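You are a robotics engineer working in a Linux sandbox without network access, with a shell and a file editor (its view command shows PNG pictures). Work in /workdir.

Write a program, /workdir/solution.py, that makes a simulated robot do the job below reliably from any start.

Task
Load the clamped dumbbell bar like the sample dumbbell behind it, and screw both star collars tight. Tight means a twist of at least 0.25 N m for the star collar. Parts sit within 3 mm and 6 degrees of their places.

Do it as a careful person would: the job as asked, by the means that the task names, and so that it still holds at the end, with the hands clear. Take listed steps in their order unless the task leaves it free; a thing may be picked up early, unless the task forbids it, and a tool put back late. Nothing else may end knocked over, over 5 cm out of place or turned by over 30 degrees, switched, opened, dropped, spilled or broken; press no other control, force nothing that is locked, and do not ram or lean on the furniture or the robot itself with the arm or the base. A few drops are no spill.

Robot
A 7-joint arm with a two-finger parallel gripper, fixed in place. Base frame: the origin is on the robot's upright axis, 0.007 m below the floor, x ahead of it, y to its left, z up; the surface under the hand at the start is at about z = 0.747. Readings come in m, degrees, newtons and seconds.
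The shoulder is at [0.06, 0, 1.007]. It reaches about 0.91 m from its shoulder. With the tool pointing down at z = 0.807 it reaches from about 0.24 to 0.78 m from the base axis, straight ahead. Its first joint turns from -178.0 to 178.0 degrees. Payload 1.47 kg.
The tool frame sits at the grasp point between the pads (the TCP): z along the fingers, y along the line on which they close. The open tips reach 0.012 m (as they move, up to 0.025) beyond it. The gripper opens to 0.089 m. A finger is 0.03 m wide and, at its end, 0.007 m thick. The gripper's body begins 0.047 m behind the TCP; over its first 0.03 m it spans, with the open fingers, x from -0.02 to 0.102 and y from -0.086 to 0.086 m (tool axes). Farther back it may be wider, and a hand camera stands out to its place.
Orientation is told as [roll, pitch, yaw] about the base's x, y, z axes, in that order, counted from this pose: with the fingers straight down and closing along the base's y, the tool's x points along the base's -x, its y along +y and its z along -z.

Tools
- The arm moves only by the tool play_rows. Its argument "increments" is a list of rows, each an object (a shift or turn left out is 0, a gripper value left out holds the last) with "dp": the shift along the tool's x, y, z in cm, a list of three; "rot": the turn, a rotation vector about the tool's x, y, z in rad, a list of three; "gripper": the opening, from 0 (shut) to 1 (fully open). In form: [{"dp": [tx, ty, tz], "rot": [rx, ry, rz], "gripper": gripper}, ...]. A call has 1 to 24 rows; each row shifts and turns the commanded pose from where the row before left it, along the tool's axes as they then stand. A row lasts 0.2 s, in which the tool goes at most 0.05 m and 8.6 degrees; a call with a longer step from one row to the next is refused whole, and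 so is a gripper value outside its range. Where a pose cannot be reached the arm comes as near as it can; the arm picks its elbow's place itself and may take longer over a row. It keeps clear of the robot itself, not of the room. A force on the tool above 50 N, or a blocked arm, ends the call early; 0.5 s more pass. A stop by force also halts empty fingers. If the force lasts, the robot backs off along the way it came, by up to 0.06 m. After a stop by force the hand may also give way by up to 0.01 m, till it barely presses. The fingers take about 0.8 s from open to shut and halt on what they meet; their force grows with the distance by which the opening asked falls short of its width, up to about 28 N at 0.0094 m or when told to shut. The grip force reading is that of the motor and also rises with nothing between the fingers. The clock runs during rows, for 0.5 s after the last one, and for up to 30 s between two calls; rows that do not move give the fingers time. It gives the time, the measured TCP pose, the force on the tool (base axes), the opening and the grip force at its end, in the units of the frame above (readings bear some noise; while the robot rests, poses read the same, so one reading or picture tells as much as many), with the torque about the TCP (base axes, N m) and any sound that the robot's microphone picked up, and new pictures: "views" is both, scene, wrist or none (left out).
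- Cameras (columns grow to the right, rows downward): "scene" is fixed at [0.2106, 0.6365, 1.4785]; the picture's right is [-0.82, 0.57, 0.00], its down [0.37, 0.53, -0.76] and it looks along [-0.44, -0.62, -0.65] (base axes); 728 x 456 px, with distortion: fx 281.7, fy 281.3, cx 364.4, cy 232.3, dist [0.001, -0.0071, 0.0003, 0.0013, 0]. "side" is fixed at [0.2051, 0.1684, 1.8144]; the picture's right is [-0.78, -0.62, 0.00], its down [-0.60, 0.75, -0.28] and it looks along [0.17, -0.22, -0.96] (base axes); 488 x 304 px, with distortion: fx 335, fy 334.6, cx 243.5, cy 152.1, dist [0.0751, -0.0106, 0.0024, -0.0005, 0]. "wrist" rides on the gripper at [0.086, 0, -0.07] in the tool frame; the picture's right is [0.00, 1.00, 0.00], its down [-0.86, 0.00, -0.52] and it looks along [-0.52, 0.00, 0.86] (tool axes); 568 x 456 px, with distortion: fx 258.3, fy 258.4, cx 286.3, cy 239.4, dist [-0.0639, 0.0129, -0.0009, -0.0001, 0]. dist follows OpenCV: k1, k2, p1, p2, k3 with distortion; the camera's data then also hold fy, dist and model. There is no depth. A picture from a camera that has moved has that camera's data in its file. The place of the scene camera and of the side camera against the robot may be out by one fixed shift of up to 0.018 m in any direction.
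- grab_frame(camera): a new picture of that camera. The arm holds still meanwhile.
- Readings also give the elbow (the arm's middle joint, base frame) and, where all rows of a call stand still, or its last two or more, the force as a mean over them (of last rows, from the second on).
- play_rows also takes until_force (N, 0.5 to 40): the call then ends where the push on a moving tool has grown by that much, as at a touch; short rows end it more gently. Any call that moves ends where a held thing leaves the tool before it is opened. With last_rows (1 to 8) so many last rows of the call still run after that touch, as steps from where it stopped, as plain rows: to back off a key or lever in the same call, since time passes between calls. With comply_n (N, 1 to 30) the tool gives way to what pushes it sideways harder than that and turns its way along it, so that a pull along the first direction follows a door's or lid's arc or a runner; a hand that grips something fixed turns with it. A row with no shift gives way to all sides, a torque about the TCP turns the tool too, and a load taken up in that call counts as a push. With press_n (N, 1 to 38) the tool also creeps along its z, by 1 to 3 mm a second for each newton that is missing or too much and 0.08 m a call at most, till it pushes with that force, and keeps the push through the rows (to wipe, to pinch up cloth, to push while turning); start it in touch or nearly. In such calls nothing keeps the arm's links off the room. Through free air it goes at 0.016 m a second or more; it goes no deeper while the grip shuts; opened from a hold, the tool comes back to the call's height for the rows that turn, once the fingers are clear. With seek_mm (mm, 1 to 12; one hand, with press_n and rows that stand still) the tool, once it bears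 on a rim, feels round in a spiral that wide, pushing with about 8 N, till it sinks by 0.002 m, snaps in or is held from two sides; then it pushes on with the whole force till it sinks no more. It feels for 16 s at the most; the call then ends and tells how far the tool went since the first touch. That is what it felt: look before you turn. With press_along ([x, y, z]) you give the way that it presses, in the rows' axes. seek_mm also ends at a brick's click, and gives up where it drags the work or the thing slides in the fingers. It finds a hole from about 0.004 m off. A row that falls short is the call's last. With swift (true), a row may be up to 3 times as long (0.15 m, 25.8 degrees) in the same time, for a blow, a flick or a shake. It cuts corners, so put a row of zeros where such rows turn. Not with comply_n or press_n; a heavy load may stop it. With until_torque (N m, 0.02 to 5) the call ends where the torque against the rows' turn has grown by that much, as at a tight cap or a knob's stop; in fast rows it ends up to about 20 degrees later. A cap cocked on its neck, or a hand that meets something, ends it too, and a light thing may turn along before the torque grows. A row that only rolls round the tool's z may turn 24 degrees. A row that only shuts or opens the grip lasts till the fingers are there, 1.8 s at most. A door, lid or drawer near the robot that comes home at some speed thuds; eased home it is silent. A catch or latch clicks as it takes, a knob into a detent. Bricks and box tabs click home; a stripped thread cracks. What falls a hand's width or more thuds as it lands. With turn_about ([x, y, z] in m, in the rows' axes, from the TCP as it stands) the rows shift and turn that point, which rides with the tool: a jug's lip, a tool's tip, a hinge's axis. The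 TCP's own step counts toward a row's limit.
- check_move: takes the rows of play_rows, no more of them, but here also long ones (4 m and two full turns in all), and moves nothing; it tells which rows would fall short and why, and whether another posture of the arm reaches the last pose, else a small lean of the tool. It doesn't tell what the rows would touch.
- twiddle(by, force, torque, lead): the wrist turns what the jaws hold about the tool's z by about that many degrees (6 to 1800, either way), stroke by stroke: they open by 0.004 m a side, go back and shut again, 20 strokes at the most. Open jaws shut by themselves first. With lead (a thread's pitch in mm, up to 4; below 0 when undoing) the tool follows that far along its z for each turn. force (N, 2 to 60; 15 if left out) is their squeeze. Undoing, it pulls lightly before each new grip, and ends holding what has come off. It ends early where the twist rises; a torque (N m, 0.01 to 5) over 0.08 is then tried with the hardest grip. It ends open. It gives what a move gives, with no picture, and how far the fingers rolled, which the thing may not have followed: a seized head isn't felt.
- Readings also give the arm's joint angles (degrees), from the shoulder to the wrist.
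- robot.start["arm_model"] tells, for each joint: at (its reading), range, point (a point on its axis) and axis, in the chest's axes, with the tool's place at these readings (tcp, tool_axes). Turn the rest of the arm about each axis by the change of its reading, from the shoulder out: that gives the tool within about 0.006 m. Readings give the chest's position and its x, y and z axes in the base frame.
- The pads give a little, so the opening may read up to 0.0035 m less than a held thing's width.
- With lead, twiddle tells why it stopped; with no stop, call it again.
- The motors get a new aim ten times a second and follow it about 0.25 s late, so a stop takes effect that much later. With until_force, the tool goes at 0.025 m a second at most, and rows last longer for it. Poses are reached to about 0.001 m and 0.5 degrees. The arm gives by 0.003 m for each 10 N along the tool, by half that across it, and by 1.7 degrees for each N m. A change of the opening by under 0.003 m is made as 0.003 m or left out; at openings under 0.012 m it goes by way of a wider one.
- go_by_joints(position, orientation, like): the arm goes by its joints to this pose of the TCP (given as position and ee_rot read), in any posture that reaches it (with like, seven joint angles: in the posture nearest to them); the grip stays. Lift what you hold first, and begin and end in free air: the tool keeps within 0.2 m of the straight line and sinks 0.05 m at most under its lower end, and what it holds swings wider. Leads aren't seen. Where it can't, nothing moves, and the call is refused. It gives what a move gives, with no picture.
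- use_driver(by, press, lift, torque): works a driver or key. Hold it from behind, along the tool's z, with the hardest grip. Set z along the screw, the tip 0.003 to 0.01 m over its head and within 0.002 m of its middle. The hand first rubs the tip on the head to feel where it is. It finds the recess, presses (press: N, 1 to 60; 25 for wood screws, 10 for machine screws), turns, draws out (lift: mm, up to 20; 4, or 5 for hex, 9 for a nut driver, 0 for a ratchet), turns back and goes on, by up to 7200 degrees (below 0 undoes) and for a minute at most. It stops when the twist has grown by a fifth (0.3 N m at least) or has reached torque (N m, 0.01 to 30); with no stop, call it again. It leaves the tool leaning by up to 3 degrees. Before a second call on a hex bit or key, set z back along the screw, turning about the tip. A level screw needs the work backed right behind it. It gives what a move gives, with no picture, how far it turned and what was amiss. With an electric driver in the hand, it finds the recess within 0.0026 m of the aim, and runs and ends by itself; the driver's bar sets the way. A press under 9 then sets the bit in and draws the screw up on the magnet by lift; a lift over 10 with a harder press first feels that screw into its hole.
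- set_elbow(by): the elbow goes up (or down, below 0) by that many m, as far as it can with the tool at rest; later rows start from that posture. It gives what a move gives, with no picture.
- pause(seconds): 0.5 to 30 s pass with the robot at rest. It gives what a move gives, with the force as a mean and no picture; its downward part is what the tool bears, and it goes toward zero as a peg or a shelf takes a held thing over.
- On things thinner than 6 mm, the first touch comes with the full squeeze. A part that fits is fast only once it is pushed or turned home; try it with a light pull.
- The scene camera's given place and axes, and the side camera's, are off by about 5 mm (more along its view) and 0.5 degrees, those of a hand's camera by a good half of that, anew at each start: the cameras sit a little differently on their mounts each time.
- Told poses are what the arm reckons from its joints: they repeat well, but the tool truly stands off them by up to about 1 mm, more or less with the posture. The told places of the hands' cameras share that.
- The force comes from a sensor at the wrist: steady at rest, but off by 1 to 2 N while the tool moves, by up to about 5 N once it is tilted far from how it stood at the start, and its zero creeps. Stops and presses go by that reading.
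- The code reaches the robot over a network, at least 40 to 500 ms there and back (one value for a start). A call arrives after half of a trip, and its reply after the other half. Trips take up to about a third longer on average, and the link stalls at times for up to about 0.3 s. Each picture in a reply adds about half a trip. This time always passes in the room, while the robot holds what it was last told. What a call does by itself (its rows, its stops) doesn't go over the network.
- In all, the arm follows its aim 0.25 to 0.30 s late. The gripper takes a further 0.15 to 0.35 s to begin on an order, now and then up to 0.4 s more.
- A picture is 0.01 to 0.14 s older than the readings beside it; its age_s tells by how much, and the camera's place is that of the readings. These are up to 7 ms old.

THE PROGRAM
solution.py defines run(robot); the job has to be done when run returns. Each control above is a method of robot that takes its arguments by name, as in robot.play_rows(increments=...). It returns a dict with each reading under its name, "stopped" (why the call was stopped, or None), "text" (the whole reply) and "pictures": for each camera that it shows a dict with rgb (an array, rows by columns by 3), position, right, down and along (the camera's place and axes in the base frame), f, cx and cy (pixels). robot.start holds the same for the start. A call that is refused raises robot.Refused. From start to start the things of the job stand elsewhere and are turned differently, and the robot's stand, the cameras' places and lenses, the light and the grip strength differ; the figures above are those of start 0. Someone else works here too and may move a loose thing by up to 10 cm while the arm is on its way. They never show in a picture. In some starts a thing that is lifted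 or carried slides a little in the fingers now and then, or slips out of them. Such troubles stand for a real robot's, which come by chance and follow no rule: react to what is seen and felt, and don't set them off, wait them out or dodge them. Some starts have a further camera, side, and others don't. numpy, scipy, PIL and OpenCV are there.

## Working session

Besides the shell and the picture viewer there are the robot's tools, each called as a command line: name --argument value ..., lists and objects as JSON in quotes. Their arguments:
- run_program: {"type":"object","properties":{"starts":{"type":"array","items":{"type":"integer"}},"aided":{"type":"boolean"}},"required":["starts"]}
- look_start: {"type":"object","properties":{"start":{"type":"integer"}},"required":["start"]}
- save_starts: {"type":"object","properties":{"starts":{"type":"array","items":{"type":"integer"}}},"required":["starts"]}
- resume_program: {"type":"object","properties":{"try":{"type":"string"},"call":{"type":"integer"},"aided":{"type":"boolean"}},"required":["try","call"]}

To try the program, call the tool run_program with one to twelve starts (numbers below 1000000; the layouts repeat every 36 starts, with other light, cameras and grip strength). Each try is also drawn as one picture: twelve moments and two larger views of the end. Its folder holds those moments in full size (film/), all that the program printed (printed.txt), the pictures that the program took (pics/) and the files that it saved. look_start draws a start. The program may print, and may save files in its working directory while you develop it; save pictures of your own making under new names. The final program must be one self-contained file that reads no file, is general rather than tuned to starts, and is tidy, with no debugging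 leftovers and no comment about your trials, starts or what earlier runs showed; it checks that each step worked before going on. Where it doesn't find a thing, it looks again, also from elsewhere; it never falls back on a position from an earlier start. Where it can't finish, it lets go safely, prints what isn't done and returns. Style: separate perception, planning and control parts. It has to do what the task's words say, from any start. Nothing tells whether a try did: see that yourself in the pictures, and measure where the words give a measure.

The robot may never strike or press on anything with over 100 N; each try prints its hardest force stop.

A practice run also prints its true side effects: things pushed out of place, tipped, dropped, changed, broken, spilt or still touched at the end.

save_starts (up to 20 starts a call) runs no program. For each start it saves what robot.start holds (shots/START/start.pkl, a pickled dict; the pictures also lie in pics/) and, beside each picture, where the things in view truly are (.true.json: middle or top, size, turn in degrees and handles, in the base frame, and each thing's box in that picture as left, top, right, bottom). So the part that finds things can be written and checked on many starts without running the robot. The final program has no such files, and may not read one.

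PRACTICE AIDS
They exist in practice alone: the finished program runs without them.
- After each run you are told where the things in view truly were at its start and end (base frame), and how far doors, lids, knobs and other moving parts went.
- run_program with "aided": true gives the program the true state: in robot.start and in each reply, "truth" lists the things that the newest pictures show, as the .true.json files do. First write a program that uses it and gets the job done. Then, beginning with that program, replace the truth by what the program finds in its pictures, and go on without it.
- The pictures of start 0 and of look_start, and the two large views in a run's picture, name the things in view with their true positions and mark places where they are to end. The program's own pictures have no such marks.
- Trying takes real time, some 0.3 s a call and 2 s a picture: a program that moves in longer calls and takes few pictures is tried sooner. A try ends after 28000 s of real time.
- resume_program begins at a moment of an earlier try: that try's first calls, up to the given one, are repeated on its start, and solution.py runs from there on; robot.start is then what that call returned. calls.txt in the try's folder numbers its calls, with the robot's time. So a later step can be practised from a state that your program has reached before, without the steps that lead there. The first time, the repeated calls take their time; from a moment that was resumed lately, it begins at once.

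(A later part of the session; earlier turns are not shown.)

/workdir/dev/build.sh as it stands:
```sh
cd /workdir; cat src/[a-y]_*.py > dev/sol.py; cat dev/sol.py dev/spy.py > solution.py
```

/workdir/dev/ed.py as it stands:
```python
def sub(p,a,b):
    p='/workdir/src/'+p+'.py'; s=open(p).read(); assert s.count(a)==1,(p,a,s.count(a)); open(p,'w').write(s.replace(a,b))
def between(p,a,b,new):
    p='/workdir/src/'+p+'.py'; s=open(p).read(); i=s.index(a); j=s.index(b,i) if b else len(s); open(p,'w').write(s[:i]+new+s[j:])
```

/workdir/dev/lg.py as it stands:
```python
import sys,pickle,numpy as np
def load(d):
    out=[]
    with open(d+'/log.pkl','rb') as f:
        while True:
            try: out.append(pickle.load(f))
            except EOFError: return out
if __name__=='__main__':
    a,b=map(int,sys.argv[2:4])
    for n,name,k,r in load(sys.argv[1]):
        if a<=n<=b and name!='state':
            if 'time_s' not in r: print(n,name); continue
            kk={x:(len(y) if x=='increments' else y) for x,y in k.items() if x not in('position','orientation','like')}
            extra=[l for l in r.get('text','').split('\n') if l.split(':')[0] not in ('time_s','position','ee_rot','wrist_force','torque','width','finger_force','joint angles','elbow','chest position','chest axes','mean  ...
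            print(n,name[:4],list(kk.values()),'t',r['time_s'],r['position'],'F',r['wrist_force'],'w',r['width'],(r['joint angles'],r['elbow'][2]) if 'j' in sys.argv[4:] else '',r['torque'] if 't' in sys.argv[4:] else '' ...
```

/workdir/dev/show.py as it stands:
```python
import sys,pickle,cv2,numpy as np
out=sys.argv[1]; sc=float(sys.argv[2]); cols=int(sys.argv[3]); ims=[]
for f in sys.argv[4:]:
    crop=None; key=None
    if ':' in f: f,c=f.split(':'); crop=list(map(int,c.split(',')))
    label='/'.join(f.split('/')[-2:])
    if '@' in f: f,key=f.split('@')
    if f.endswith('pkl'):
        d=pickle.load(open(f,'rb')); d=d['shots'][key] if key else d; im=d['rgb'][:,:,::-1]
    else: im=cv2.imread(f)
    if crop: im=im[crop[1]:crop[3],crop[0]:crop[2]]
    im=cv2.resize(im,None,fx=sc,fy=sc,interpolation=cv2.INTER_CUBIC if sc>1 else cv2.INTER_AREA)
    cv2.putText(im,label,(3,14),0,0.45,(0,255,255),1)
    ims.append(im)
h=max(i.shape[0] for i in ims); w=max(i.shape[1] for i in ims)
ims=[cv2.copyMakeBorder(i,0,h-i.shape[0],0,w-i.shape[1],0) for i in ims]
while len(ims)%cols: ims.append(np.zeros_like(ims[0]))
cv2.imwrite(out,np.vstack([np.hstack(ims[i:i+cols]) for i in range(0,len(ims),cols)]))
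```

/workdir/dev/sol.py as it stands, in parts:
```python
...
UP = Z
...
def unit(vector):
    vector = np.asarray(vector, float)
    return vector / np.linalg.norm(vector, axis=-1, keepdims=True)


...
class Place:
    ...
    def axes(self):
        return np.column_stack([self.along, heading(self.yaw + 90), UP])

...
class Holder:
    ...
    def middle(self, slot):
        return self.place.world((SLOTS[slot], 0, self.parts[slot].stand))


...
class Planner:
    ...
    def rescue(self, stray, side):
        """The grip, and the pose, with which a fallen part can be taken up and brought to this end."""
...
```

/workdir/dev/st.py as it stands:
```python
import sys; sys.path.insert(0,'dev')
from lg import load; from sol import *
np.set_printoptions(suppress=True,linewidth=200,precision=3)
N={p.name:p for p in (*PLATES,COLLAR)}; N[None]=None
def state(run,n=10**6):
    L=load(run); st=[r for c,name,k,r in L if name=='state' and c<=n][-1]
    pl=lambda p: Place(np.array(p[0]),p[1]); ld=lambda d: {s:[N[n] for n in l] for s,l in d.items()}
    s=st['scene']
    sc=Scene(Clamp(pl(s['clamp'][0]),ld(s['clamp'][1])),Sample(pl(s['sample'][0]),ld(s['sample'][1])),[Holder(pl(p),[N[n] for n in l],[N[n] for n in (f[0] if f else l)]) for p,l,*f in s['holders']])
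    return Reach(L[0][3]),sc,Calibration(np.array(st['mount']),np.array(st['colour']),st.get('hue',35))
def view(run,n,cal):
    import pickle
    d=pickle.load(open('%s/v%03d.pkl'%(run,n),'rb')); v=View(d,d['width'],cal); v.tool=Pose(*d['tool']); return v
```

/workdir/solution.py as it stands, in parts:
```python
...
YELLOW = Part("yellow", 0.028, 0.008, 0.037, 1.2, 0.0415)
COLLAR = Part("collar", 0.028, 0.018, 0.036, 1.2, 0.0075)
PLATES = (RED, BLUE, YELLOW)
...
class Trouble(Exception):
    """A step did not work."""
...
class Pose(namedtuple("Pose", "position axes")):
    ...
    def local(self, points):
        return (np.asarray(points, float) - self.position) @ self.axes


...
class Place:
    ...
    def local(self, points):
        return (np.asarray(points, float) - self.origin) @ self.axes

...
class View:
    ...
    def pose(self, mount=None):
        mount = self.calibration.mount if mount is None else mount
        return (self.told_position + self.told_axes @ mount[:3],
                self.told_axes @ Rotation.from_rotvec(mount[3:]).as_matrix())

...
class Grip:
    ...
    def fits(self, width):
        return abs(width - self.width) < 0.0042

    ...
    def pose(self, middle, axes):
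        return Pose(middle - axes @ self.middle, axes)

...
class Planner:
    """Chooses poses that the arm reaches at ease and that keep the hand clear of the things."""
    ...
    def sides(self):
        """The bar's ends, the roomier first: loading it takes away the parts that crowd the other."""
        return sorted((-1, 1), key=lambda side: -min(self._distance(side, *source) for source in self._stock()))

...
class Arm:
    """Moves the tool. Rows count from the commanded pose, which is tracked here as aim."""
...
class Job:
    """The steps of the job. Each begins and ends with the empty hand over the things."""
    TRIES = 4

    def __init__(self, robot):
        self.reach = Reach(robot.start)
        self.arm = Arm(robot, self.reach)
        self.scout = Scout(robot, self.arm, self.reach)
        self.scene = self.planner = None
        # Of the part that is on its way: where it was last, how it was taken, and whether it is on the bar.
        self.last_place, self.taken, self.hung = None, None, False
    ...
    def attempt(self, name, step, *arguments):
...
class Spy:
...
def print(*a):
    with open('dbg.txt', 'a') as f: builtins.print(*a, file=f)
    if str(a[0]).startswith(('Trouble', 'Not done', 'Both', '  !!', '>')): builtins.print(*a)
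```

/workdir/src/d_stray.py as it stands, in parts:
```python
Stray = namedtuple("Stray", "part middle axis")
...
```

```bash
cd /workdir && cat > tmp/e.py <<'E'
from ed import *
sub('a_head','0.028, 0.018, 0.036, 1.2','0.028, 0.018, 0.0367, 1.2')
sub('n_plan','return abs(width - self.width) < 0.0042','return -0.0042 < width - self.width < 0.0035')
sub('r_job','TRIES = 4','TRIES = 6')
E
dev/py tmp/e.py; cat > dev/drop.py <<'E'

def run(robot):
    robot=Spy(robot); job=Job(robot); job.TRIES=4
    rng=np.random.default_rng(int(abs(sum(robot.start['position']))*1e4))
    plan={'at':None}
    play=Arm.play
    def faulty(self,steps,**k):
        if self.holding and plan['at'] is not None:
            if plan['at']<len(steps) or job.arm.aim.position[2]<plan['top']-0.05:
                n=min(plan['at'],len(steps)) if job.arm.aim.position[2]>=plan['top']-0.05 else 0; plan['at']=None
                play(self,steps[:n]+[self.width+0.008]+steps[n:n+2]+[None,None])
                print('> dropped at',np.round(1000*job.scene.clamp.place.local(self.pose.position)),'call',robot.calls)
                raise Trouble('test drop')
            plan['at']-=len(steps)
        r=play(self,steps,**k)
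        if self.holding: plan['top']=max(plan.get('top',0),self.aim.position[2])
        return r
    Arm.play=faulty
    try:
        job.scene=job.attempt("finding the things",job.scout.survey); job.planner=Planner(job.reach,job.scene)
        a,b=job.planner.sides()
        for side,part in ORDER(a,b,rng):
            plan.update(at=int(rng.integers(3,12) if rng.random()<0.5 else rng.integers(12,40)),top=0)
            job.attempt(part.name,job.put_on,side,part); print('> done',part.name)
    except Trouble as t: print('Not done',t)
E
sh dev/build.sh; cat dev/drop.py >> solution.py; echo 'ORDER=lambda a,b,rng:[(a,PLATES[i]) for i in rng.permutation(3)[:int(rng.integers(1,4))]]+[(a,COLLAR)]' >> solution.py; dev/py dev/t7.py 'range(36)' | tail -40 | cut -c1-150
```

```text
0 | C0 in -43..17@0 | C0 in -17..43@0
1 | C0 in -20..26@0 | C0 in -39..21@0
2 | C0 in -24..30@0 | C0 in -24..30@0
3 | C0 in -28..10@0 | C0 out 4..44@8
4 | C0 out -16..40@0 | C0 in -22..32@0
5 | C0 in -26..20@0 | C0 in -18..28@0
6 | SHIFT Sample0 18 h24 SHIFT Holder2 22 h5 C0 in -30..4@0 | C0 in -2..32@2
7 | C0 in -24..26@0 | C0 in -18..32@0
8 | C0 in -37..23@0 | C0 in -18..14@0
9 | C0 in -16..32@0 | C0 in -24..24@0
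10 | SHIFT Holder2 10 h10(0.3) C0 in -20..16@0 | C0 out -2..42@2
11 | y12(0.4) C0 in -36..24@0 | C0 in -23..37@0
12 | C0 in -22..22@0 | SHIFT Sample0 18 h18 C0 in -24..26@0
13 | C0 in -22..30@0 | C0 in -24..28@0
14 | C0 in -24..26@0 | C0 in -18..30@0
15 | C0 in -40..20@0 | C0 in -18..42@0
16 | C0 in -18..12@0 | C0 in -24..26@0
17 | SHIFT Holder1 20 h10(0.3) C0 in -14..30@0 | SHIFT Holder2 24 h0 C0 in -26..20@0
18 | C0 in -32..26@0 | C0 in -22..36@0
19 | b0(0.4) C0 in -20..40@0 | C0 out -23..37@0
20 | C0 in -19..41@0 | SHIFT Holder1 12 h0 C0 in -34..26@0
21 | y12(0.4) C0 in -10..30@0 | C0 in -28..12@0
22 | C0 in -24..20@0 | C0 out -8..40@0
23 | C0 in -20..40@0 | C0 in -36..24@0
24 | y12(0.4) C0 in -14..30@0 | C0 in -22..28@0
25 | C0 out -12..42@0 | C0 in -22..32@0
26 | C0 in -20..22@0 | C0 in -26..24@0
27 | y12(0.4) C0 in -14..28@0 | C0 in -30..12@0
28 | C0 in -26..16@0 | C0 out 4..44@8
29 | C0 in -26..24@0 | C0 in -24..26@0
30 | C0 out -14..38@0 | C0 in -24..26@0
31 | C0 in -21..39@0 | C0(0.3) out -23..37@0
32 | SHIFT Holder1 10 h0 C0 in -24..24@0 | C0 in -18..30@0
33 | C0 in -20..28@0 | C0 in -26..24@0
34 | C0 in -24..24@0 | C0 in -20..28@0
35 | C0 in -22..36@0 | C0 in -28..28@0
```

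```bash
cd /workdir && python3 - <<'E'
s=open('dev/drop.py').read()
s=s.replace("""            job.attempt(part.name,job.put_on,side,part); print('> done',part.name)
""","""            try: job.attempt(part.name,job.put_on,side,part); print('> done',part.name)
            except Trouble: print('> FAILED',part.name); job.last_place,job.taken,job.hung=None,None,False
""").replace('job.TRIES=4','job.TRIES=3')
open('dev/drop.py','w').write(s)
E
sh dev/build.sh; cat dev/drop.py >> solution.py; echo 'ORDER=lambda a,b,rng:[(a,p) for p in (*PLATES,COLLAR)]' >> solution.py
```

```text
(no output)
```

run_program --starts '[96,97,98,99,100,101,102,103]' --aided true

```text
start 96: the program ran to its end; ended at 922 s after 376 calls; force stops 0; side effects: db right on the floor; picture: runs/023_start96/film.png
truly, at the start (base frame, m): red weight plate middle [0.206, 0.511, 0.793], turned 34.0 degrees; red weight plate middle [0.132, 0.62, 0.793], turned 34.0 degrees; blue weight plate middle [0.256, 0.438, 0.783], turned 34.0 degrees; blue weight plate middle [0.156, 0.584, 0.783], turned 34.0 degrees; yellow weight plate middle [0.231, 0.475, 0.775], turned 34.0 degrees; red weight plate middle [0.415, 0.325, 0.793], turned 46.0 degrees; red weight plate middle [0.509, 0.233, 0.793], turned 46.0 degrees; blue weight plate middle [0.383, 0.356, 0.783], turned 46.0 degrees; blue weight plate middle [0.478, 0.264, 0.783], turned 46.0 degrees; yellow weight plate middle [0.541, 0.202, 0.775], turned 46.0 degrees; star collar middle [0.181, 0.547, 0.774], turned -55.0 degrees; star collar middle [0.446, 0.294, 0.774], turned -43.0 degrees; slotted plate holder middle [0.462, 0.279, 0.751], turned -44.0 degrees
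truly, at the end (base frame, m): 
  !! call 41 t 85.9 None {'heard': 'thud'}
> dropped at [  6.  22. 252.] call 41
Trouble in red: test drop.
  !! call 42 t 87.5 None {'heard': 'thud, thud'}
Trouble in red: the fallen red part is not to be seen.
Trouble in red: the fallen red part is not to be seen.
> FAILED red
> dropped at [-103.   97.  189.] call 188
Trouble in blue: test drop.
> done blue
> dropped at [ 94. 156. 179.] call 245
Trouble in yellow: test drop.
> done yellow
> dropped at [167.  -0. 194.] call 310
Trouble in collar: test drop.
Trouble in collar: the hand met something on its way down.
Trouble in collar: the hand met something on its way down.
> FAILED collar

start 97: the program ran to its end; ended at 1230 s after 502 calls; force stops 0; side effects: db right was dropped, not set down; db right was dropped, not set down; db right was dropped, not set down; picture: runs/023_start97/film.png
truly, at the start (base frame, m): red weight plate middle [0.084, 0.489, 0.802], turned 49.0 degrees; red weight plate middle [-0.016, 0.575, 0.802], turned 49.0 degrees; blue weight plate middle [0.151, 0.432, 0.791], turned 49.0 degrees; blue weight plate middle [0.017, 0.547, 0.791], turned 49.0 degrees; yellow weight plate middle [0.117, 0.461, 0.784], turned 49.0 degrees; red weight plate middle [0.308, 0.383, 0.802], turned 59.0 degrees; red weight plate middle [0.421, 0.315, 0.802], turned 59.0 degrees; blue weight plate middle [0.27, 0.406, 0.791], turned 59.0 degrees; blue weight plate middle [0.383, 0.338, 0.791], turned 59.0 degrees; yellow weight plate middle [0.459, 0.292, 0.784], turned 59.0 degrees; star collar middle [0.051, 0.518, 0.783], turned -40.0 degrees; star collar middle [0.346, 0.36, 0.783], turned -30.0 degrees; slotted plate holder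 middle [0.364, 0.349, 0.759], turned -31.0 degrees
truly, at the end (base frame, m): red weight plate middle [0.084, 0.489, 0.802], turned 49.0 degrees; red weight plate middle [-0.016, 0.575, 0.802], turned 49.0 degrees; blue weight plate middle [0.151, 0.432, 0.791], turned 49.0 degrees; blue weight plate middle [0.017, 0.547, 0.791], turned 49.0 degrees; yellow weight plate middle [0.117, 0.461, 0.784], turned 49.0 degrees; red weight plate middle [0.288, 0.644, 0.752], turned -77.0 degrees; red weight plate middle [0.421, 0.315, 0.803], turned 59.0 degrees; blue weight plate middle [0.27, 0.406, 0.792], turned 59.0 degrees; blue weight plate middle [0.277, 0.575, 0.841], turned 46.0 degrees; yellow weight plate middle [0.271, 0.581, 0.841], turned 46.0 degrees; star collar middle [0.051, 0.518, 0.783], turned -40.0 degrees; star collar middle [0.227, 0.624, 0.842], turned -134.0 degrees; slotted plate holder middle [0.067, 0.504, 0.759], turned -41.0 degrees; sample dumbbell middle [0.468, 0.629, 0.794], turned -50.0 degrees; slotted plate holder middle [0.364, 0.349, 0.759], turned -31.0 degrees; sample sign middle [0.589, 0.723, 0.828], turned -44.0 degrees
  !! call 44 t 78.1 None {'heard': 'thud'}
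> dropped at [155.  -0. 232.] call 44
Trouble in red: test drop.
  !! call 79 t 157.8 stopped in row 1: the held thing left the tool; the commanded pose is now the measured one {}
Trouble in red: the fingers closed to 0 mm.
  !! call 114 t 239.8 stopped in row 1: the held thing left the tool; the commanded pose is now the measured one {}
Trouble in red: the fingers closed to 0 mm.
> FAILED red
> dropped at [-168.   96.  141.] call 123
Trouble in blue: test drop.
> done blue
  !! call 179 t 396.7 None {'heard': 'thud'}
> dropped at [153.  -0. 231.] call 179
Trouble in yellow: test drop.
Trouble in yellow: the hand met something on its way down.
> done yellow
  !! call 283 t 638.2 None {'heard': 'thud'}
> dropped at [-117.  107.  195.] call 283
Trouble in collar: test drop.
Trouble in collar: the thread does not catch.
> done collar

start 98: the program ran to its end; ended at 607 s after 260 calls; force stops 0; side effects: none; picture: runs/023_start98/film.png
truly, at the start (base frame, m): red weight plate middle [0.329, 0.451, 0.804], turned 23.0 degrees; red weight plate middle [0.276, 0.572, 0.804], turned 23.0 degrees; blue weight plate middle [0.364, 0.37, 0.793], turned 23.0 degrees; blue weight plate middle [0.294, 0.532, 0.793], turned 23.0 degrees; yellow weight plate middle [0.346, 0.411, 0.785], turned 23.0 degrees; red weight plate middle [0.563, 0.17, 0.804], turned 44.0 degrees; red weight plate middle [0.655, 0.075, 0.804], turned 44.0 degrees; blue weight plate middle [0.533, 0.202, 0.793], turned 44.0 degrees; blue weight plate middle [0.625, 0.107, 0.793], turned 44.0 degrees; yellow weight plate middle [0.686, 0.044, 0.785], turned 44.0 degrees; star collar middle [0.311, 0.491, 0.784], turned -66.0 degrees; star collar middle [0.594, 0.139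, 0.784], turned -44.0 degrees; slotted plate holder middle [0.32, 0.471, 0.761], turned -67.0 degrees; sample dumbbell middle [0.688, 0.358, 0.795], turned -62.0 degrees
truly, at the end (base frame, m): red weight plate middle [0.329, 0.451, 0.804], turned 23.0 degrees; red weight plate middle [0.276, 0.572, 0.804], turned 23.0 degrees; blue weight plate middle [0.364, 0.37, 0.793], turned 23.0 degrees; blue weight plate middle [0.294, 0.532, 0.793], turned 23.0 degrees; yellow weight plate middle [0.346, 0.411, 0.785], turned 23.0 degrees; red weight plate middle [0.471, 0.429, 0.842], turned -144.0 degrees; red weight plate middle [0.655, 0.075, 0.804], turned 44.0 degrees; blue weight plate middle [0.465, 0.437, 0.842], turned 36.0 degrees; blue weight plate middle [0.624, 0.107, 0.793], turned 44.0 degrees; yellow weight plate middle [0.46, 0.444, 0.842], turned -144.0 degrees; star collar middle [0.311, 0.491, 0.784], turned -66.0 degrees; star collar middle [0.611, 0.141, 0.777], turned 127.0 degrees; slotted plate holder middle [0.609, 0.123, 0.761], turned -46.0 degrees; sample dumbbell middle [0.688, 0.358, 0.795], turned -62.0 degrees
> dropped at [-189.   77.  154.] call 41
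Trouble in red: test drop.
> done red
> dropped at [-145.   83.  141.] call 100
Trouble in blue: test drop.
> done blue
> dropped at [-366.   78.  155.] call 152
Trouble in yellow: test drop.
> done yellow
  !! call 216 t 480.4 None {'heard': 'thud'}
> dropped at [-180.   40.  197.] call 216
Trouble in collar: test drop.
Trouble in collar: there is no room to take up the fallen collar part.
Trouble in collar: there is no room to take up the fallen collar part.
> FAILED collar

start 99: the program ran to its end; ended at 644 s after 290 calls; force stops 0; side effects: none; picture: runs/023_start99/film.png
truly, at the start (base frame, m): red weight plate middle [0.384, 0.333, 0.805], turned 28.0 degrees; red weight plate middle [0.322, 0.449, 0.805], turned 28.0 degrees; blue weight plate middle [0.426, 0.255, 0.794], turned 28.0 degrees; blue weight plate middle [0.343, 0.41, 0.794], turned 28.0 degrees; yellow weight plate middle [0.405, 0.294, 0.786], turned 28.0 degrees; red weight plate middle [0.607, 0.097, 0.805], turned 18.0 degrees; red weight plate middle [0.648, -0.029, 0.805], turned 18.0 degrees; blue weight plate middle [0.593, 0.138, 0.794], turned 18.0 degrees; blue weight plate middle [0.634, 0.013, 0.794], turned 18.0 degrees; yellow weight plate middle [0.662, -0.07, 0.786], turned 18.0 degrees; star collar middle [0.363, 0.371, 0.785], turned -61.0 degrees; star collar middle [0.62, 0.055, 0.785], turned -70.0 degrees
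truly, at the end (base frame, m): red weight plate middle [0.384, 0.333, 0.805], turned 28.0 degrees; red weight plate middle [0.322, 0.449, 0.805], turned 28.0 degrees; blue weight plate middle [0.426, 0.255, 0.794], turned 28.0 degrees; blue weight plate middle [0.343, 0.41, 0.794], turned 28.0 degrees; yellow weight plate middle [0.564, 0.381, 0.843], turned -149.0 degrees; red weight plate middle [0.544, 0.399, 0.755], turned -47.0 degrees; red weight plate middle [0.648, -0.029, 0.805], turned 18.0 degrees; blue weight plate middle [0.568, 0.374, 0.843], turned 31.0 degrees; blue weight plate middle [0.634, 0.013, 0.794], turned 18.0 degrees; yellow weight plate middle [0.662, -0.07, 0.786], turned 18.0 degrees; star collar middle [0.363, 0.371, 0.785], turned -61.0 degrees; star collar middle [0.532, 0.434, 0.844], turned 31.0 degrees; slotted plate holder middle [0.374, 0.352, 0.762], turned -62.0 degrees; sample dumbbell middle [0.784, 0.306, 0.796], turned -63.0 degrees
  !! call 43 t 74.1 None {'heard': 'thud'}
> dropped at [156.   0. 252.] call 43
Trouble in red: test drop.
  !! call 74 t 140.0 stopped in row 1: the held thing left the tool; the commanded pose is now the measured one {}
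Trouble in red: the fingers closed to 36 mm.
  !! call 105 t 208.9 stopped in row 1: the held thing left the tool; the commanded pose is now the measured one {}
Trouble in red: the fingers closed to 0 mm.
> FAILED red
  !! call 118 t 237.8 None {'heard': 'thud'}
> dropped at [154.  -1. 199.] call 118
Trouble in blue: test drop.
> done blue
> dropped at [ 91. 211. 180.] call 184
Trouble in yellow: test drop.
> done yellow
> dropped at [-234.  121.   99.] call 238
Trouble in collar: test drop.
> done collar

start 100: the program ran to its end; ended at 799 s after 351 calls; force stops 0; side effects: none; picture: runs/023_start100/film.png
truly, at the start (base frame, m): red weight plate middle [0.269, 0.581, 0.794], turned 24.0 degrees; red weight plate middle [0.216, 0.702, 0.794], turned 24.0 degrees; blue weight plate middle [0.305, 0.501, 0.783], turned 24.0 degrees; blue weight plate middle [0.234, 0.662, 0.783], turned 24.0 degrees; yellow weight plate middle [0.287, 0.541, 0.775], turned 24.0 degrees; red weight plate middle [0.39, 0.386, 0.794], turned 37.0 degrees; red weight plate middle [0.469, 0.28, 0.794], turned 37.0 degrees; blue weight plate middle [0.364, 0.421, 0.783], turned 37.0 degrees; blue weight plate middle [0.442, 0.316, 0.783], turned 37.0 degrees; yellow weight plate middle [0.495, 0.245, 0.775], turned 37.0 degrees; star collar middle [0.252, 0.622, 0.774], turned -66.0 degrees; star collar middle [0.416, 0.351, 0.774], turned -52.0 degrees; slotted plate holder middle [0.429, 0.333, 0.751], turned -53.0 degrees
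truly, at the end (base frame, m): red weight plate middle [0.518, 0.456, 0.832], turned 36.0 degrees; red weight plate middle [0.216, 0.702, 0.794], turned 24.0 degrees; blue weight plate middle [0.523, 0.448, 0.832], turned -144.0 degrees; blue weight plate middle [0.234, 0.662, 0.783], turned 24.0 degrees; yellow weight plate middle [0.529, 0.441, 0.832], turned -144.0 degrees; red weight plate middle [0.39, 0.386, 0.794], turned 37.0 degrees; red weight plate middle [0.469, 0.28, 0.794], turned 37.0 degrees; blue weight plate middle [0.364, 0.421, 0.783], turned 37.0 degrees; blue weight plate middle [0.442, 0.316, 0.783], turned 37.0 degrees; yellow weight plate middle [0.495, 0.245, 0.775], turned 37.0 degrees; star collar middle [0.521, 0.328, 0.765], turned -145.0 degrees; star collar middle [0.416, 0.351, 0.774], turned -91.0 degrees; slotted plate holder middle [0.429, 0.333, 0.751], turned -53.0 degrees; sample dumbbell middle [0.598, 0.645, 0.785], turned -70.0 degrees; slotted plate holder middle [0.261, 0.601, 0.751], turned -66.0 degrees; sample sign middle [0.772, 0.694, 0.819], turned -53.0 degrees
> dropped at [171. 127. 179.] call 43
Trouble in red: test drop.
> done red
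  !! call 105 t 212.1 None {'heard': 'thud'}
> dropped at [  7.  78. 237.] call 105
Trouble in blue: test drop.
Trouble in blue: the hand met something on its way down.
> done blue
> dropped at [129. 136. 206.] call 198
Trouble in yellow: test drop.
> done yellow
  !! call 262 t 570.5 None {'heard': 'thud'}
> dropped at [224. 116. 195.] call 262
Trouble in collar: test drop.
Trouble in collar: the thread does not catch.
Trouble in collar: there is no room to take up the fallen collar part.
> FAILED collar

start 101: the program ran to its end; ended at 832 s after 341 calls; force stops 1, the hardest at 50 N; side effects: none; picture: runs/023_start101/film.png
truly, at the start (base frame, m): red weight plate middle [0.362, 0.42, 0.803], turned 40.0 degrees; red weight plate middle [0.277, 0.52, 0.803], turned 40.0 degrees; blue weight plate middle [0.419, 0.353, 0.792], turned 40.0 degrees; blue weight plate middle [0.305, 0.487, 0.792], turned 40.0 degrees; yellow weight plate middle [0.391, 0.386, 0.784], turned 40.0 degrees; red weight plate middle [0.542, 0.1, 0.803], turned 31.0 degrees; red weight plate middle [0.61, -0.013, 0.803], turned 31.0 degrees; blue weight plate middle [0.52, 0.138, 0.792], turned 31.0 degrees; blue weight plate middle [0.587, 0.025, 0.792], turned 31.0 degrees; yellow weight plate middle [0.632, -0.051, 0.784], turned 31.0 degrees; star collar middle [0.334, 0.453, 0.784], turned -49.0 degrees; star collar middle [0.565, 0.062, 0.784], turned -58.0 degrees; slotted plate holder middle [0.348, 0.436, 0.76], turned -50.0 degrees; sample dumbbell middle [0.635, 0.428, 0.795], turned -37.0 degrees
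truly, at the end (base frame, m): red weight plate middle [0.387, 0.401, 0.803], turned 121.0 degrees; red weight plate middle [0.277, 0.52, 0.804], turned 40.0 degrees; blue weight plate middle [0.419, 0.353, 0.793], turned 40.0 degrees; blue weight plate middle [0.305, 0.487, 0.793], turned 40.0 degrees; yellow weight plate middle [0.394, 0.383, 0.785], turned 100.0 degrees; red weight plate middle [0.542, 0.1, 0.803], turned 31.0 degrees; red weight plate middle [0.61, -0.013, 0.803], turned 31.0 degrees; blue weight plate middle [0.52, 0.138, 0.792], turned 31.0 degrees; blue weight plate middle [0.587, 0.025, 0.792], turned 31.0 degrees; yellow weight plate middle [0.632, -0.051, 0.784], turned 31.0 degrees; star collar middle [0.63, 0.172, 0.843], turned 31.0 degrees; star collar middle [0.565, 0.062, 0.784], turned -58.0 degrees; slotted plate holder middle [0.576, 0.043, 0.76], turned -59.0 degrees; sample dumbbell middle [0.635, 0.428, 0.795], turned -37.0 degrees; sample sign middle [0.827, 0.492, 0.828], turned -57.0 degrees
  !! call 39 t 80.8 None {'heard': 'thud'}
> dropped at [207. 101. 252.] call 39
Trouble in red: test drop.
Trouble in red: the fingers closed to 78 mm.
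Trouble in red: the fingers closed to 78 mm.
> FAILED red
Trouble in blue: the hand met something on its way down.
Trouble in blue: a thing is not to be found again.
Trouble in blue: a thing is not to be found again.
> FAILED blue
Trouble in yellow: the hand met something on its way down.
Trouble in yellow: the hand met something on its way down.
Trouble in yellow: the hand met something on its way down.
> FAILED yellow
  !! call 278 t 637.9 None {'heard': 'thud'}
> dropped at [158.  48. 195.] call 278
Trouble in collar: test drop.
> done collar

start 102: the program ran to its end; ended at 1028 s after 449 calls; force stops 0; side effects: db right on the floor; db right was dropped, not set down; db right was dropped, not set down; db right was dropped, not set down; db right was dropped, not set down; picture: runs/023_start102/film.png
truly, at the start (base frame, m): red weight plate middle [0.239, 0.524, 0.795], turned 13.0 degrees; red weight plate middle [0.21, 0.653, 0.795], turned 13.0 degrees; blue weight plate middle [0.258, 0.438, 0.784], turned 13.0 degrees; blue weight plate middle [0.219, 0.61, 0.784], turned 13.0 degrees; yellow weight plate middle [0.248, 0.481, 0.776], turned 13.0 degrees; red weight plate middle [0.551, 0.246, 0.795], turned 10.0 degrees; red weight plate middle [0.574, 0.116, 0.795], turned 10.0 degrees; blue weight plate middle [0.543, 0.289, 0.784], turned 10.0 degrees; blue weight plate middle [0.566, 0.159, 0.784], turned 10.0 degrees; yellow weight plate middle [0.581, 0.073, 0.776], turned 10.0 degrees; star collar middle [0.229, 0.567, 0.776], turned -77.0 degrees; star collar middle [0.558, 0.203, 0.776], turned -79.0 degrees; slotted plate holder middle [0.562, 0.181, 0.752], turned -80.0 degrees
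truly, at the end (base frame, m): 
> dropped at [-72.   4. 252.] call 41
Trouble in red: test drop.
  !! call 74 t 160.0 stopped in row 1: the held thing left the tool; the commanded pose is now the measured one {}
Trouble in red: the fingers closed to 63 mm.
  !! call 106 t 242.4 stopped in row 4: the held thing left the tool; the commanded pose is now the measured one {}
Trouble in red: the part has slipped out of the fingers.
> FAILED red
  !! call 119 t 274.0 None {'heard': 'thud'}
> dropped at [155.  -0. 214.] call 119
Trouble in blue: test drop.
Trouble in blue: there is no room to take up the fallen blue part.
Trouble in blue: there is no room to take up the fallen blue part.
> FAILED blue
  !! call 180 t 416.2 None {'heard': 'thud, thud'}
> dropped at [-345.  167.  229.] call 180
Trouble in yellow: test drop.
Trouble in yellow: the fallen yellow part is not to be seen.
Trouble in yellow: the fallen yellow part is not to be seen.
> FAILED yellow
Trouble in collar: things stay in the way.
  !! call 412 t 928.9 None {'heard': 'thud'}
> dropped at [167.  -0. 196.] call 412
Trouble in collar: test drop.
Trouble in collar: the hand met something on its way down.
> FAILED collar

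start 103: the program ran to its end; ended at 1148 s after 481 calls; force stops 0; side effects: none; picture: runs/023_start103/film.png
truly, at the start (base frame, m): red weight plate middle [0.125, 0.519, 0.798], turned 37.0 degrees; red weight plate middle [0.045, 0.625, 0.798], turned 37.0 degrees; blue weight plate middle [0.178, 0.449, 0.787], turned 37.0 degrees; blue weight plate middle [0.072, 0.589, 0.787], turned 37.0 degrees; yellow weight plate middle [0.151, 0.484, 0.779], turned 37.0 degrees; red weight plate middle [0.275, 0.357, 0.798], turned 49.0 degrees; red weight plate middle [0.375, 0.271, 0.798], turned 49.0 degrees; blue weight plate middle [0.242, 0.386, 0.787], turned 49.0 degrees; blue weight plate middle [0.342, 0.299, 0.787], turned 49.0 degrees; yellow weight plate middle [0.408, 0.242, 0.779], turned 49.0 degrees; star collar middle [0.098, 0.554, 0.779], turned -52.0 degrees; star collar middle [0.309, 0.328, 0.779], turned -39.0 degrees; slotted plate holder middle [0.325, 0.314, 0.755], turned -41.0 degrees; slotted plate holder middle [0.111, 0.537, 0.755], turned -53.0 degrees; sample dumbbell middle [0.446, 0.576, 0.79], turned -66.0 degrees
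truly, at the end (base frame, m): red weight plate middle [0.436, 0.384, 0.79], turned -133.0 degrees; red weight plate middle [0.045, 0.625, 0.799], turned 37.0 degrees; blue weight plate middle [0.297, 0.451, 0.776], turned -123.0 degrees; blue weight plate middle [0.071, 0.59, 0.787], turned 37.0 degrees; yellow weight plate middle [0.154, 0.486, 0.78], turned -141.0 degrees; red weight plate middle [0.275, 0.357, 0.798], turned 49.0 degrees; red weight plate middle [0.375, 0.271, 0.798], turned 49.0 degrees; blue weight plate middle [0.242, 0.386, 0.787], turned 49.0 degrees; blue weight plate middle [0.342, 0.299, 0.787], turned 49.0 degrees; yellow weight plate middle [0.408, 0.242, 0.779], turned 49.0 degrees; star collar middle [0.088, 0.568, 0.774], turned -53.0 degrees; star collar middle [0.309, 0.328, 0.779], turned -39.0 degrees; slotted plate holder middle [0.111, 0.537, 0.755], turned -53.0 degrees; slotted plate holder middle [0.325, 0.314, 0.755], turned -41.0 degrees; sample dumbbell middle [0.446, 0.576, 0.79], turned -66.0 degrees
  !! call 41 t 79.0 None {'heard': 'thud'}
> dropped at [-155.   -1.  250.] call 41
Trouble in red: test drop.
Trouble in red: the fingers closed to 76 mm.
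Trouble in red: the fingers closed to 76 mm.
> FAILED red
  !! call 124 t 263.3 None {'heard': 'thud'}
> dropped at [-23.  48. 238.] call 124
Trouble in blue: test drop.
Trouble in blue: the fallen blue part is not to be seen.
Trouble in blue: the fallen blue part is not to be seen.
> FAILED blue
> dropped at [126. 118. 205.] call 295
Trouble in yellow: test drop.
Trouble in yellow: the hand met something on its way down.
Trouble in yellow: the hand met something on its way down.
> FAILED yellow
> dropped at [222. 101. 100.] call 392
Trouble in collar: test drop.
Trouble in collar: the hand met something on its way down.
Trouble in collar: the hand met something on its way down.
> FAILED collar
```

```bash
cd /workdir; for s in 96 98 100 102 103; do echo "#### $s"; sed -n '/call [0-9]* collar/,$p' runs/023_start$s/dbg.txt | grep -E "==|stray|Trouble|pull|reached|took" | cut -c1-120 | uniq | head -24; done
```

```text
#### 96
== t=688 call 297 collar (1,)
  took w=50.0 [-0.54  0.32 -1.79]
Trouble in collar: test drop.
== t=728 call 312 collar (1,)
  stray collar 0.67 0.41 [315.5 824.9 745.4] [ 0.03  0.08 -1.  ]
Trouble in collar: the hand met something on its way down.
== t=823 call 343 collar (1,)
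  stray collar 0.66 0.29 [316.2 825.1 747. ] [ 0.08  0.09 -0.99]
Trouble in collar: the hand met something on its way down.
#### 98
== t=454 call 206 collar (1,)
  took w=49.9 [ 0.01 -0.48 -0.97]
Trouble in collar: test drop.
== t=483 call 218 collar (1,)
  stray collar 0.52 0.14 [609.1 141.6 776.9] [-0.13 -0.23 -0.97]
Trouble in collar: there is no room to take up the fallen collar part.
== t=546 call 240 collar (1,)
  stray collar 0.53 0.15 [609.1 141.9 776.8] [-0.14 -0.13 -0.98]
Trouble in collar: there is no room to take up the fallen collar part.
#### 100
== t=545 call 251 collar (-1,)
Trouble in collar: test drop.
== t=573 call 264 collar (-1,)
  stray collar 0.54 0.14 [269.  565.5 770.4] [-0.08  0.14 -0.99]
  took w=50.4 [-0.5   1.37  0.46]
  reached 136.6 of 131.0 [-10.1   0.   15.2] [-1.2 -0.5 -1.4]
  reached 136.7 of 131.0 [-10.3   0.4  14.9] [-1.8 -0.1 -0.5]
  pull False -13.6
  reached 136.7 of 131.0 [-10.3   0.4  14.9] [-1.   0.2 -1.1]
  reached 136.8 of 131.0 [-10.5   0.2  14.7] [-2.   0.5 -0.4]
  pull False -12.9
  reached 136.9 of 131.0 [-10.5   0.2  14.7] [-1.7 -0.1 -1. ]
  reached 136.9 of 131.0 [-10.8   0.1  14.2] [-1.6 -0.3 -1.3]
  pull False -13.0
Trouble in collar: the thread does not catch.
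== t=734 call 327 collar (-1,)
  stray collar 0.19 0.16 [522.4 328.8 764.1] [-0.59  0.81 -0.02]
Trouble in collar: there is no room to take up the fallen collar part.
#### 102
== t=750 call 335 collar (1,)
Trouble in collar: things stay in the way.
== t=854 call 380 collar (1,)
  took w=50.0 [-0.18 -0.85 -0.51]
Trouble in collar: test drop.
== t=932 call 414 collar (1,)
  stray collar 0.53 0.31 [278.2 673.5 747.9] [ 0.    0.01 -1.  ]
Trouble in collar: the hand met something on its way down.
#### 103
== t=875 call 383 collar (-1,)
Trouble in collar: test drop.
== t=904 call 394 collar (-1,)
  stray collar 0.25 0.13 [ 96.8 555.4 777.8] [-0.59  0.8   0.05]
  took w=50.0 [ 0.28  0.32 -1.38]
Trouble in collar: the hand met something on its way down.
== t=1018 call 435 collar (-1,)
  stray collar 0.25 0.13 [ 97.3 554.3 776.8] [ 0.62 -0.78  0.02]
  took w=50.0 [ 0.55  0.32 -1.67]
Trouble in collar: the hand met something on its way down.
```

```bash
cd /workdir && cat > dev/rs.py <<'E'
"""rs.py RUN : list the rescues: stray, truth, plan, outcome"""
from st import *
import re,sol
def cases(R):
    D=open(R+'/dbg.txt').read(); L=load(R)
    heads=list(re.finditer(r'== t=\d+ call (\d+) (.*?) \((-?1)?,?\)',D))
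    for h,nx in zip(heads,heads[1:]+[None]):
        body=D[h.end():nx.start() if nx else None]; a=int(h[1]); b=int(nx[1]) if nx else 10**6
        m=[x for x in re.finditer(r'stray (\w+) ([-\d.]+) ([-\d.]+) \[(.*?)\] \[(.*?)\]',body) if float(x[2])>=.18 and float(x[3])>=.05]
        if not m: continue
        m=m[-1]; st=Stray(N[m[1]],np.array(m[4].split(),float)/1000,unit(np.array(m[5].split(),float)))
        reach,sc,cal=state(R,b if nx else a); reach,sc0,cal=state(R,a)
        for t0,t in zip(sc0.loose,sc.loose): t0.place=t.place
        tz=sc0.clamp.place.origin[2]
        if abs(st.axis[2])>0.98 and st.middle[2]<tz+st.part.thickness/2+0.003: st=Stray(st.part,np.r_[st.middle[:2],tz+st.part.thickness/2],UP)
        fr=[n for n,name,k,r in L if name=='grab_frame' and a<n<=b]
        T=[t for n,name,k,r in L if a<n<=b and name=='grab_frame' for t in r.get('truth',[]) if st.part.name in t['name']]
        tr=min(T,key=lambda t:np.linalg.norm(t['centre']-st.middle),default=None)
        out=re.search(r'Trouble in [^:]*: (.*)',body)
        yield dict(R=R,a=a,b=b,side=int(h[3]),stray=st,scene=sc0,reach=reach,cal=cal,frames=fr,truth=tr,out=out[1] if out else 'OK',sc=(m[2],m[3]))
if __name__=='__main__':
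  for R in sys.argv[1:]:
    for c in cases(R):
        st,tr,sc=c['stray'],c['truth'],c['scene']
        try: g,p=Planner(c['reach'],sc).rescue(st,c['side']); plan='axis%s w%.0f down%.0f'%(g.axis.round(1),1000*g.width,np.degrees(np.arccos(-p.axes[2,2])))
        except Trouble: plan='none'
        print(R[-3:],c['a'],st.part.name,*c['sc'],(1000*sc.clamp.place.local(st.middle)).round(),'el%.0f'%np.degrees(np.arcsin(abs(st.axis[2]))),'err',tr and (1000*(st.middle-tr['centre'])).round(),tr and tr.get('tilt'),plan,c['frames'][-3:],c['out'][:32])
E
dev/py dev/rs.py runs/023_start{96,97,98,99,100,101,102,103} | sed 's/  */ /g'
```

```text
t96 190 blue 0.40 0.34 [-103. 95. 45.] el1 err None None axis[0. 1. 0.] w9 down1 [208, 212, 221] OK
t96 247 yellow 0.47 0.41 [ 85. 129. 38.] el12 err None None axis[0. 1. 0.] w8 down12 [268, 272, 281] OK
t96 312 collar 0.67 0.41 [ 283. -177. 9.] el90 err None None axis[-0.8 -0. 0.6] w53 down55 [330, 334, 336] the hand met something on its wa
t96 343 collar 0.66 0.29 [ 283. -178. 9.] el90 err None None axis[-0.8 -0. 0.6] w53 down55 [363, 367, 369] the hand met something on its wa
t97 46 red 0.72 0.83 [156. 2. 5.] el90 err [0. 1. 1.] 0 axis[-0.8 -0. 0.6] w85 down55 [64, 68, 72] the fingers closed to 0 mm.
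t97 81 red 0.75 0.94 [138. -31. 5.] el90 err [ 0. -0. 1.] 0 axis[-0.8 -0. 0.6] w85 down55 [101, 103, 107] the fingers closed to 0 mm.
t97 125 blue 0.44 0.26 [-167. 93. 45.] el0 err [-1. 0. 0.] 90 axis[0. 1. 0.] w9 down10 [143, 147, 156] OK
t97 181 yellow 1.00 1.02 [230. -1. 4.] el90 err None None axis[-0.8 -0. 0.6] w56 down55 [203, 207, 209] the hand met something on its wa
t97 213 yellow 0.97 0.97 [230. -1. 4.] el90 err None None axis[-0.8 -0. 0.6] w56 down55 [233, 237, 239] OK
t97 285 collar 0.48 0.06 [-170. 90. 29.] el85 err [ 0. -1. -1.] 180 axis[-0.7 -0. 0.7] w53 down48 [399, 401, 403] the thread does not catch.
t97 448 collar 0.49 0.06 [-169. 90. 30.] el86 err [-0. 0. -0.] 180 axis[-0.7 -0. 0.7] w53 down49 [464, 466, 470] OK
t98 43 red 0.40 0.35 [-189. 77. 55.] el1 err [-1. 0. -0.] 90 axis[0. 1. 0.] w11 down1 [62, 66, 81] OK
t98 102 blue 0.47 0.38 [-140. 82. 45.] el9 err [0. 1. 0.] 82 axis[0. 1. 0.] w9 down9 [118, 120, 131] OK
t98 154 yellow 0.45 0.41 [-362. 56. 36.] el1 err [ 0. 1. -0.] 90 axis[0. 1. 0.] w8 down1 [175, 179, 194] OK
t98 218 collar 0.52 0.14 [-239. 57. 29.] el75 err [-2. 1. -0.] 176 none [232, 234, 238] there is no room to take up the 
t98 240 collar 0.53 0.15 [-239. 57. 28.] el79 err [-2. 1. -0.] 176 none [254, 256, 258] there is no room to take up the 
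t99 45 red 0.41 0.32 [156. -3. 47.] el1 err [-0. 0. -0.] 90 axis[-0.8 -0. 0.6] w85 down40 [63, 65, 69] the fingers closed to 36 mm.
t99 76 red 0.39 0.28 [149. 6. 48.] el1 err [-0. 1. 1.] 89 axis[-0.8 -0. 0.6] w85 down41 [94, 96, 100] the fingers closed to 0 mm.
t99 120 blue 0.79 0.99 [219. -6. 4.] el90 err [-1. 0. 0.] 0 axis[-0.8 -0. 0.6] w72 down55 [140, 144, 148] OK
t99 186 yellow 0.45 0.34 [ 90. 178. 39.] el0 err [0. 0. 2.] 90 axis[0. 1. 0.] w8 down0 [206, 208, 217] OK
t99 240 collar 0.23 0.13 [-226. 120. 34.] el3 err [ 1. 0. -1.] 90 axis[1. 0. 0.] w53 down3 [254, 256, 258] OK
100 45 red 0.36 0.35 [173. 133. 57.] el1 err [-1. 0. 1.] 90 axis[0. 1. 0.] w11 down1 [68, 72, 83] OK
100 107 blue 0.44 0.26 [61. 45. 10.] el80 err [-2. -1. -1.] 10 axis[-0.6 -0. 0.8] w72 down41 [123, 125, 129] the hand met something on its wa
100 136 blue 0.43 0.22 [61. 45. 10.] el80 err [-2. -1. -1.] 10 axis[-0.6 -0. 0.8] w72 down36 [154, 158, 162] OK
100 200 yellow 0.41 0.40 [128. 133. 39.] el1 err [-1. -0. 1.] 90 axis[0. 1. 0.] w8 down1 [223, 227, 238] OK
100 264 collar 0.54 0.14 [159. 137. 33.] el81 err [-1. -0. -2.] 166 axis[-0.8 -0. 0.6] w53 down48 [282, 284, 288] the thread does not catch.
100 327 collar 0.19 0.16 [-182. 70. 26.] el1 err [ 1. 1. -1.] 90 none [343, 345, 349] there is no room to take up the 
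101 41 red 0.65 0.76 [175. 96. 55.] el48 err [0. 0. 1.] 137 axis[-0.8 -0. 0.6] w85 down13 [57, 59, 63] the fingers closed to 78 mm.
101 69 red 0.66 0.75 [176. 92. 55.] el48 err [0. 0. 1.] 137 axis[-0.8 -0. 0.6] w85 down13 [89, 93, 97] the fingers closed to 78 mm.
101 137 yellow 0.24 0.14 [158. 93. 35.] el10 err [-1. 0. -2.] 102 axis[0. 1. 0.] w8 down10 [189, 193, 197] the hand met something on its wa
101 201 yellow 0.24 0.14 [158. 93. 36.] el10 err [ 0. -0. -1.] 101 axis[0. 1. 0.] w8 down10 [257, 261, 265] the hand met something on its wa
101 280 collar 0.40 0.24 [434. 49. 9.] el90 err [-0. 1. 0.] 0 axis[-0.8 -0. 0.6] w53 down55 [304, 306, 308] OK
102 43 red 0.71 0.54 [-202. 166. 5.] el90 err [-0. -1. 0.] 180 axis[-0.8 -0. 0.6] w85 down55 [61, 63, 67] the fingers closed to 63 mm.
102 76 red 0.69 0.91 [-224. 163. 5.] el90 err [-0. -1. 0.] 180 axis[-0.8 -0. 0.6] w85 down55 [92, 94, 98] the part has slipped out of the 
102 121 blue 0.60 0.55 [94. 1. 4.] el90 err [0. 0. 0.] 180 none [139, 141, 145] there is no room to take up the 
102 147 blue 0.60 0.55 [95. 0. 4.] el90 err [1. 1. 0.] 180 none [163, 165, 167] there is no room to take up the 
102 414 collar 0.53 0.31 [300. 4. 9.] el90 err None None axis[-0.8 -0. 0.6] w53 down55 [434, 438, 442] the hand met something on its wa
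103 43 red 0.38 0.27 [-150. -2. 48.] el1 err [1. 0. 0.] 90 axis[-0.8 -0. 0.6] w85 down34 [61, 63, 67] the fingers closed to 76 mm.
103 77 red 0.38 0.27 [-150. -4. 48.] el1 err [0. 1. 1.] 90 axis[-0.8 -0. 0.6] w85 down34 [95, 97, 101] the fingers closed to 76 mm.
103 297 yellow 0.45 0.42 [127. 120. 38.] el0 err [-0. -0. 1.] 90 axis[0. 1. 0.] w8 down0 [314, 316, 320] the hand met something on its wa
103 340 yellow 0.45 0.42 [127. 121. 38.] el0 err [-1. -0. 1.] 90 axis[0. 1. 0.] w8 down0 [357, 359, 363] the hand met something on its wa
103 394 collar 0.25 0.13 [214. 103. 35.] el3 err [-1. 0. -1.] 90 axis[1. 0. 0.] w53 down3 [410, 412, 416] the hand met something on its wa
103 435 collar 0.25 0.13 [213. 103. 34.] el1 err [-1. -1. -2.] 90 axis[-0.8 -0. 0.6] w53 down34 [453, 457, 461] the hand met something on its wa
```

```bash
cd /workdir && sed -n '/call 126 blue/,/Trouble/p' runs/023_start103/dbg.txt | head -20; sed -n '/call 285 collar/,/took/p' runs/023_start97/dbg.txt | grep -E "spot|stray" | head -12; ls runs/023_start103/v1[3-4]*; dev/py dev/show.py tmp/o.png 0.9 3 runs/023_start103/v{136,138}.pkl runs/023_start98/v234.pkl runs/023_start100/v345.pkl runs/023_start101/v059.pkl runs/023_start99/v065.pkl
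```

```text
== t=266 call 126 blue (-1,)
  again Sample 0.97 [-0.3  0.2  0. ] -0.0
  again Holder 0.98 [-0.1 -0.9  0. ] -0.0
  again Holder 0.95 [0.1 0.1 0. ] -0.1
  spot 0.29 [287. 437. 753.]
  spot 0.24 [285. 439. 753.]
  stray blue 0.24 -0.12 [297.2 452.7 777.6] [ 0.59  0.61 -0.53]
  spot 0.26 [278. 453. 773.]
  spot 0.24 [284. 443. 753.]
  stray blue 0.27 -0.13 [296.3 451.8 775.4] [ 0.6   0.6  -0.53]
  spot 0.32 [286. 437. 753.]
  spot 0.26 [284. 439. 753.]
  stray blue 0.04 -0.09 [318.1 467.2 779.2] [0.46 0.89 0.05]
  spot 0.31 [285. 441. 753.]
  spot 0.26 [283. 439. 753.]
  stray blue 0.30 -0.18 [296.7 451.4 775.6] [ 0.6   0.6  -0.53]
Trouble in blue: the fallen blue part is not to be seen.
  spot 0.52 [391. 349. 777.]
  spot 0.39 [519. 517. 757.]
  spot 0.34 [393. 351. 787.]
  stray collar 0.53 0.04 [389.3 339.9 777.1] [ 0.05 -0.07 -1.  ]
  spot 0.62 [662. 659. 807.]
  spot 0.42 [606. 615. 757.]
  spot 0.56 [656. 657. 807.]
  stray collar 0.13 0.06 [660.1 654.7 815.6] [-0.54  0.83 -0.14]
  spot 0.49 [652. 653. 807.]
  stray collar 0.12 0.03 [655.2 650.4 808. ] [-0.55  0.83 -0.11]
  spot 0.60 [524. 793. 807.]
  spot 0.44 [576. 793. 757.]
runs/023_start103/v130.pkl
runs/023_start103/v134.pkl
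runs/023_start103/v136.pkl
runs/023_start103/v138.pkl
runs/023_start103/v140.pkl
runs/023_start103/v142.pkl
runs/023_start103/v146.pkl
runs/023_start103/v148.pkl
```

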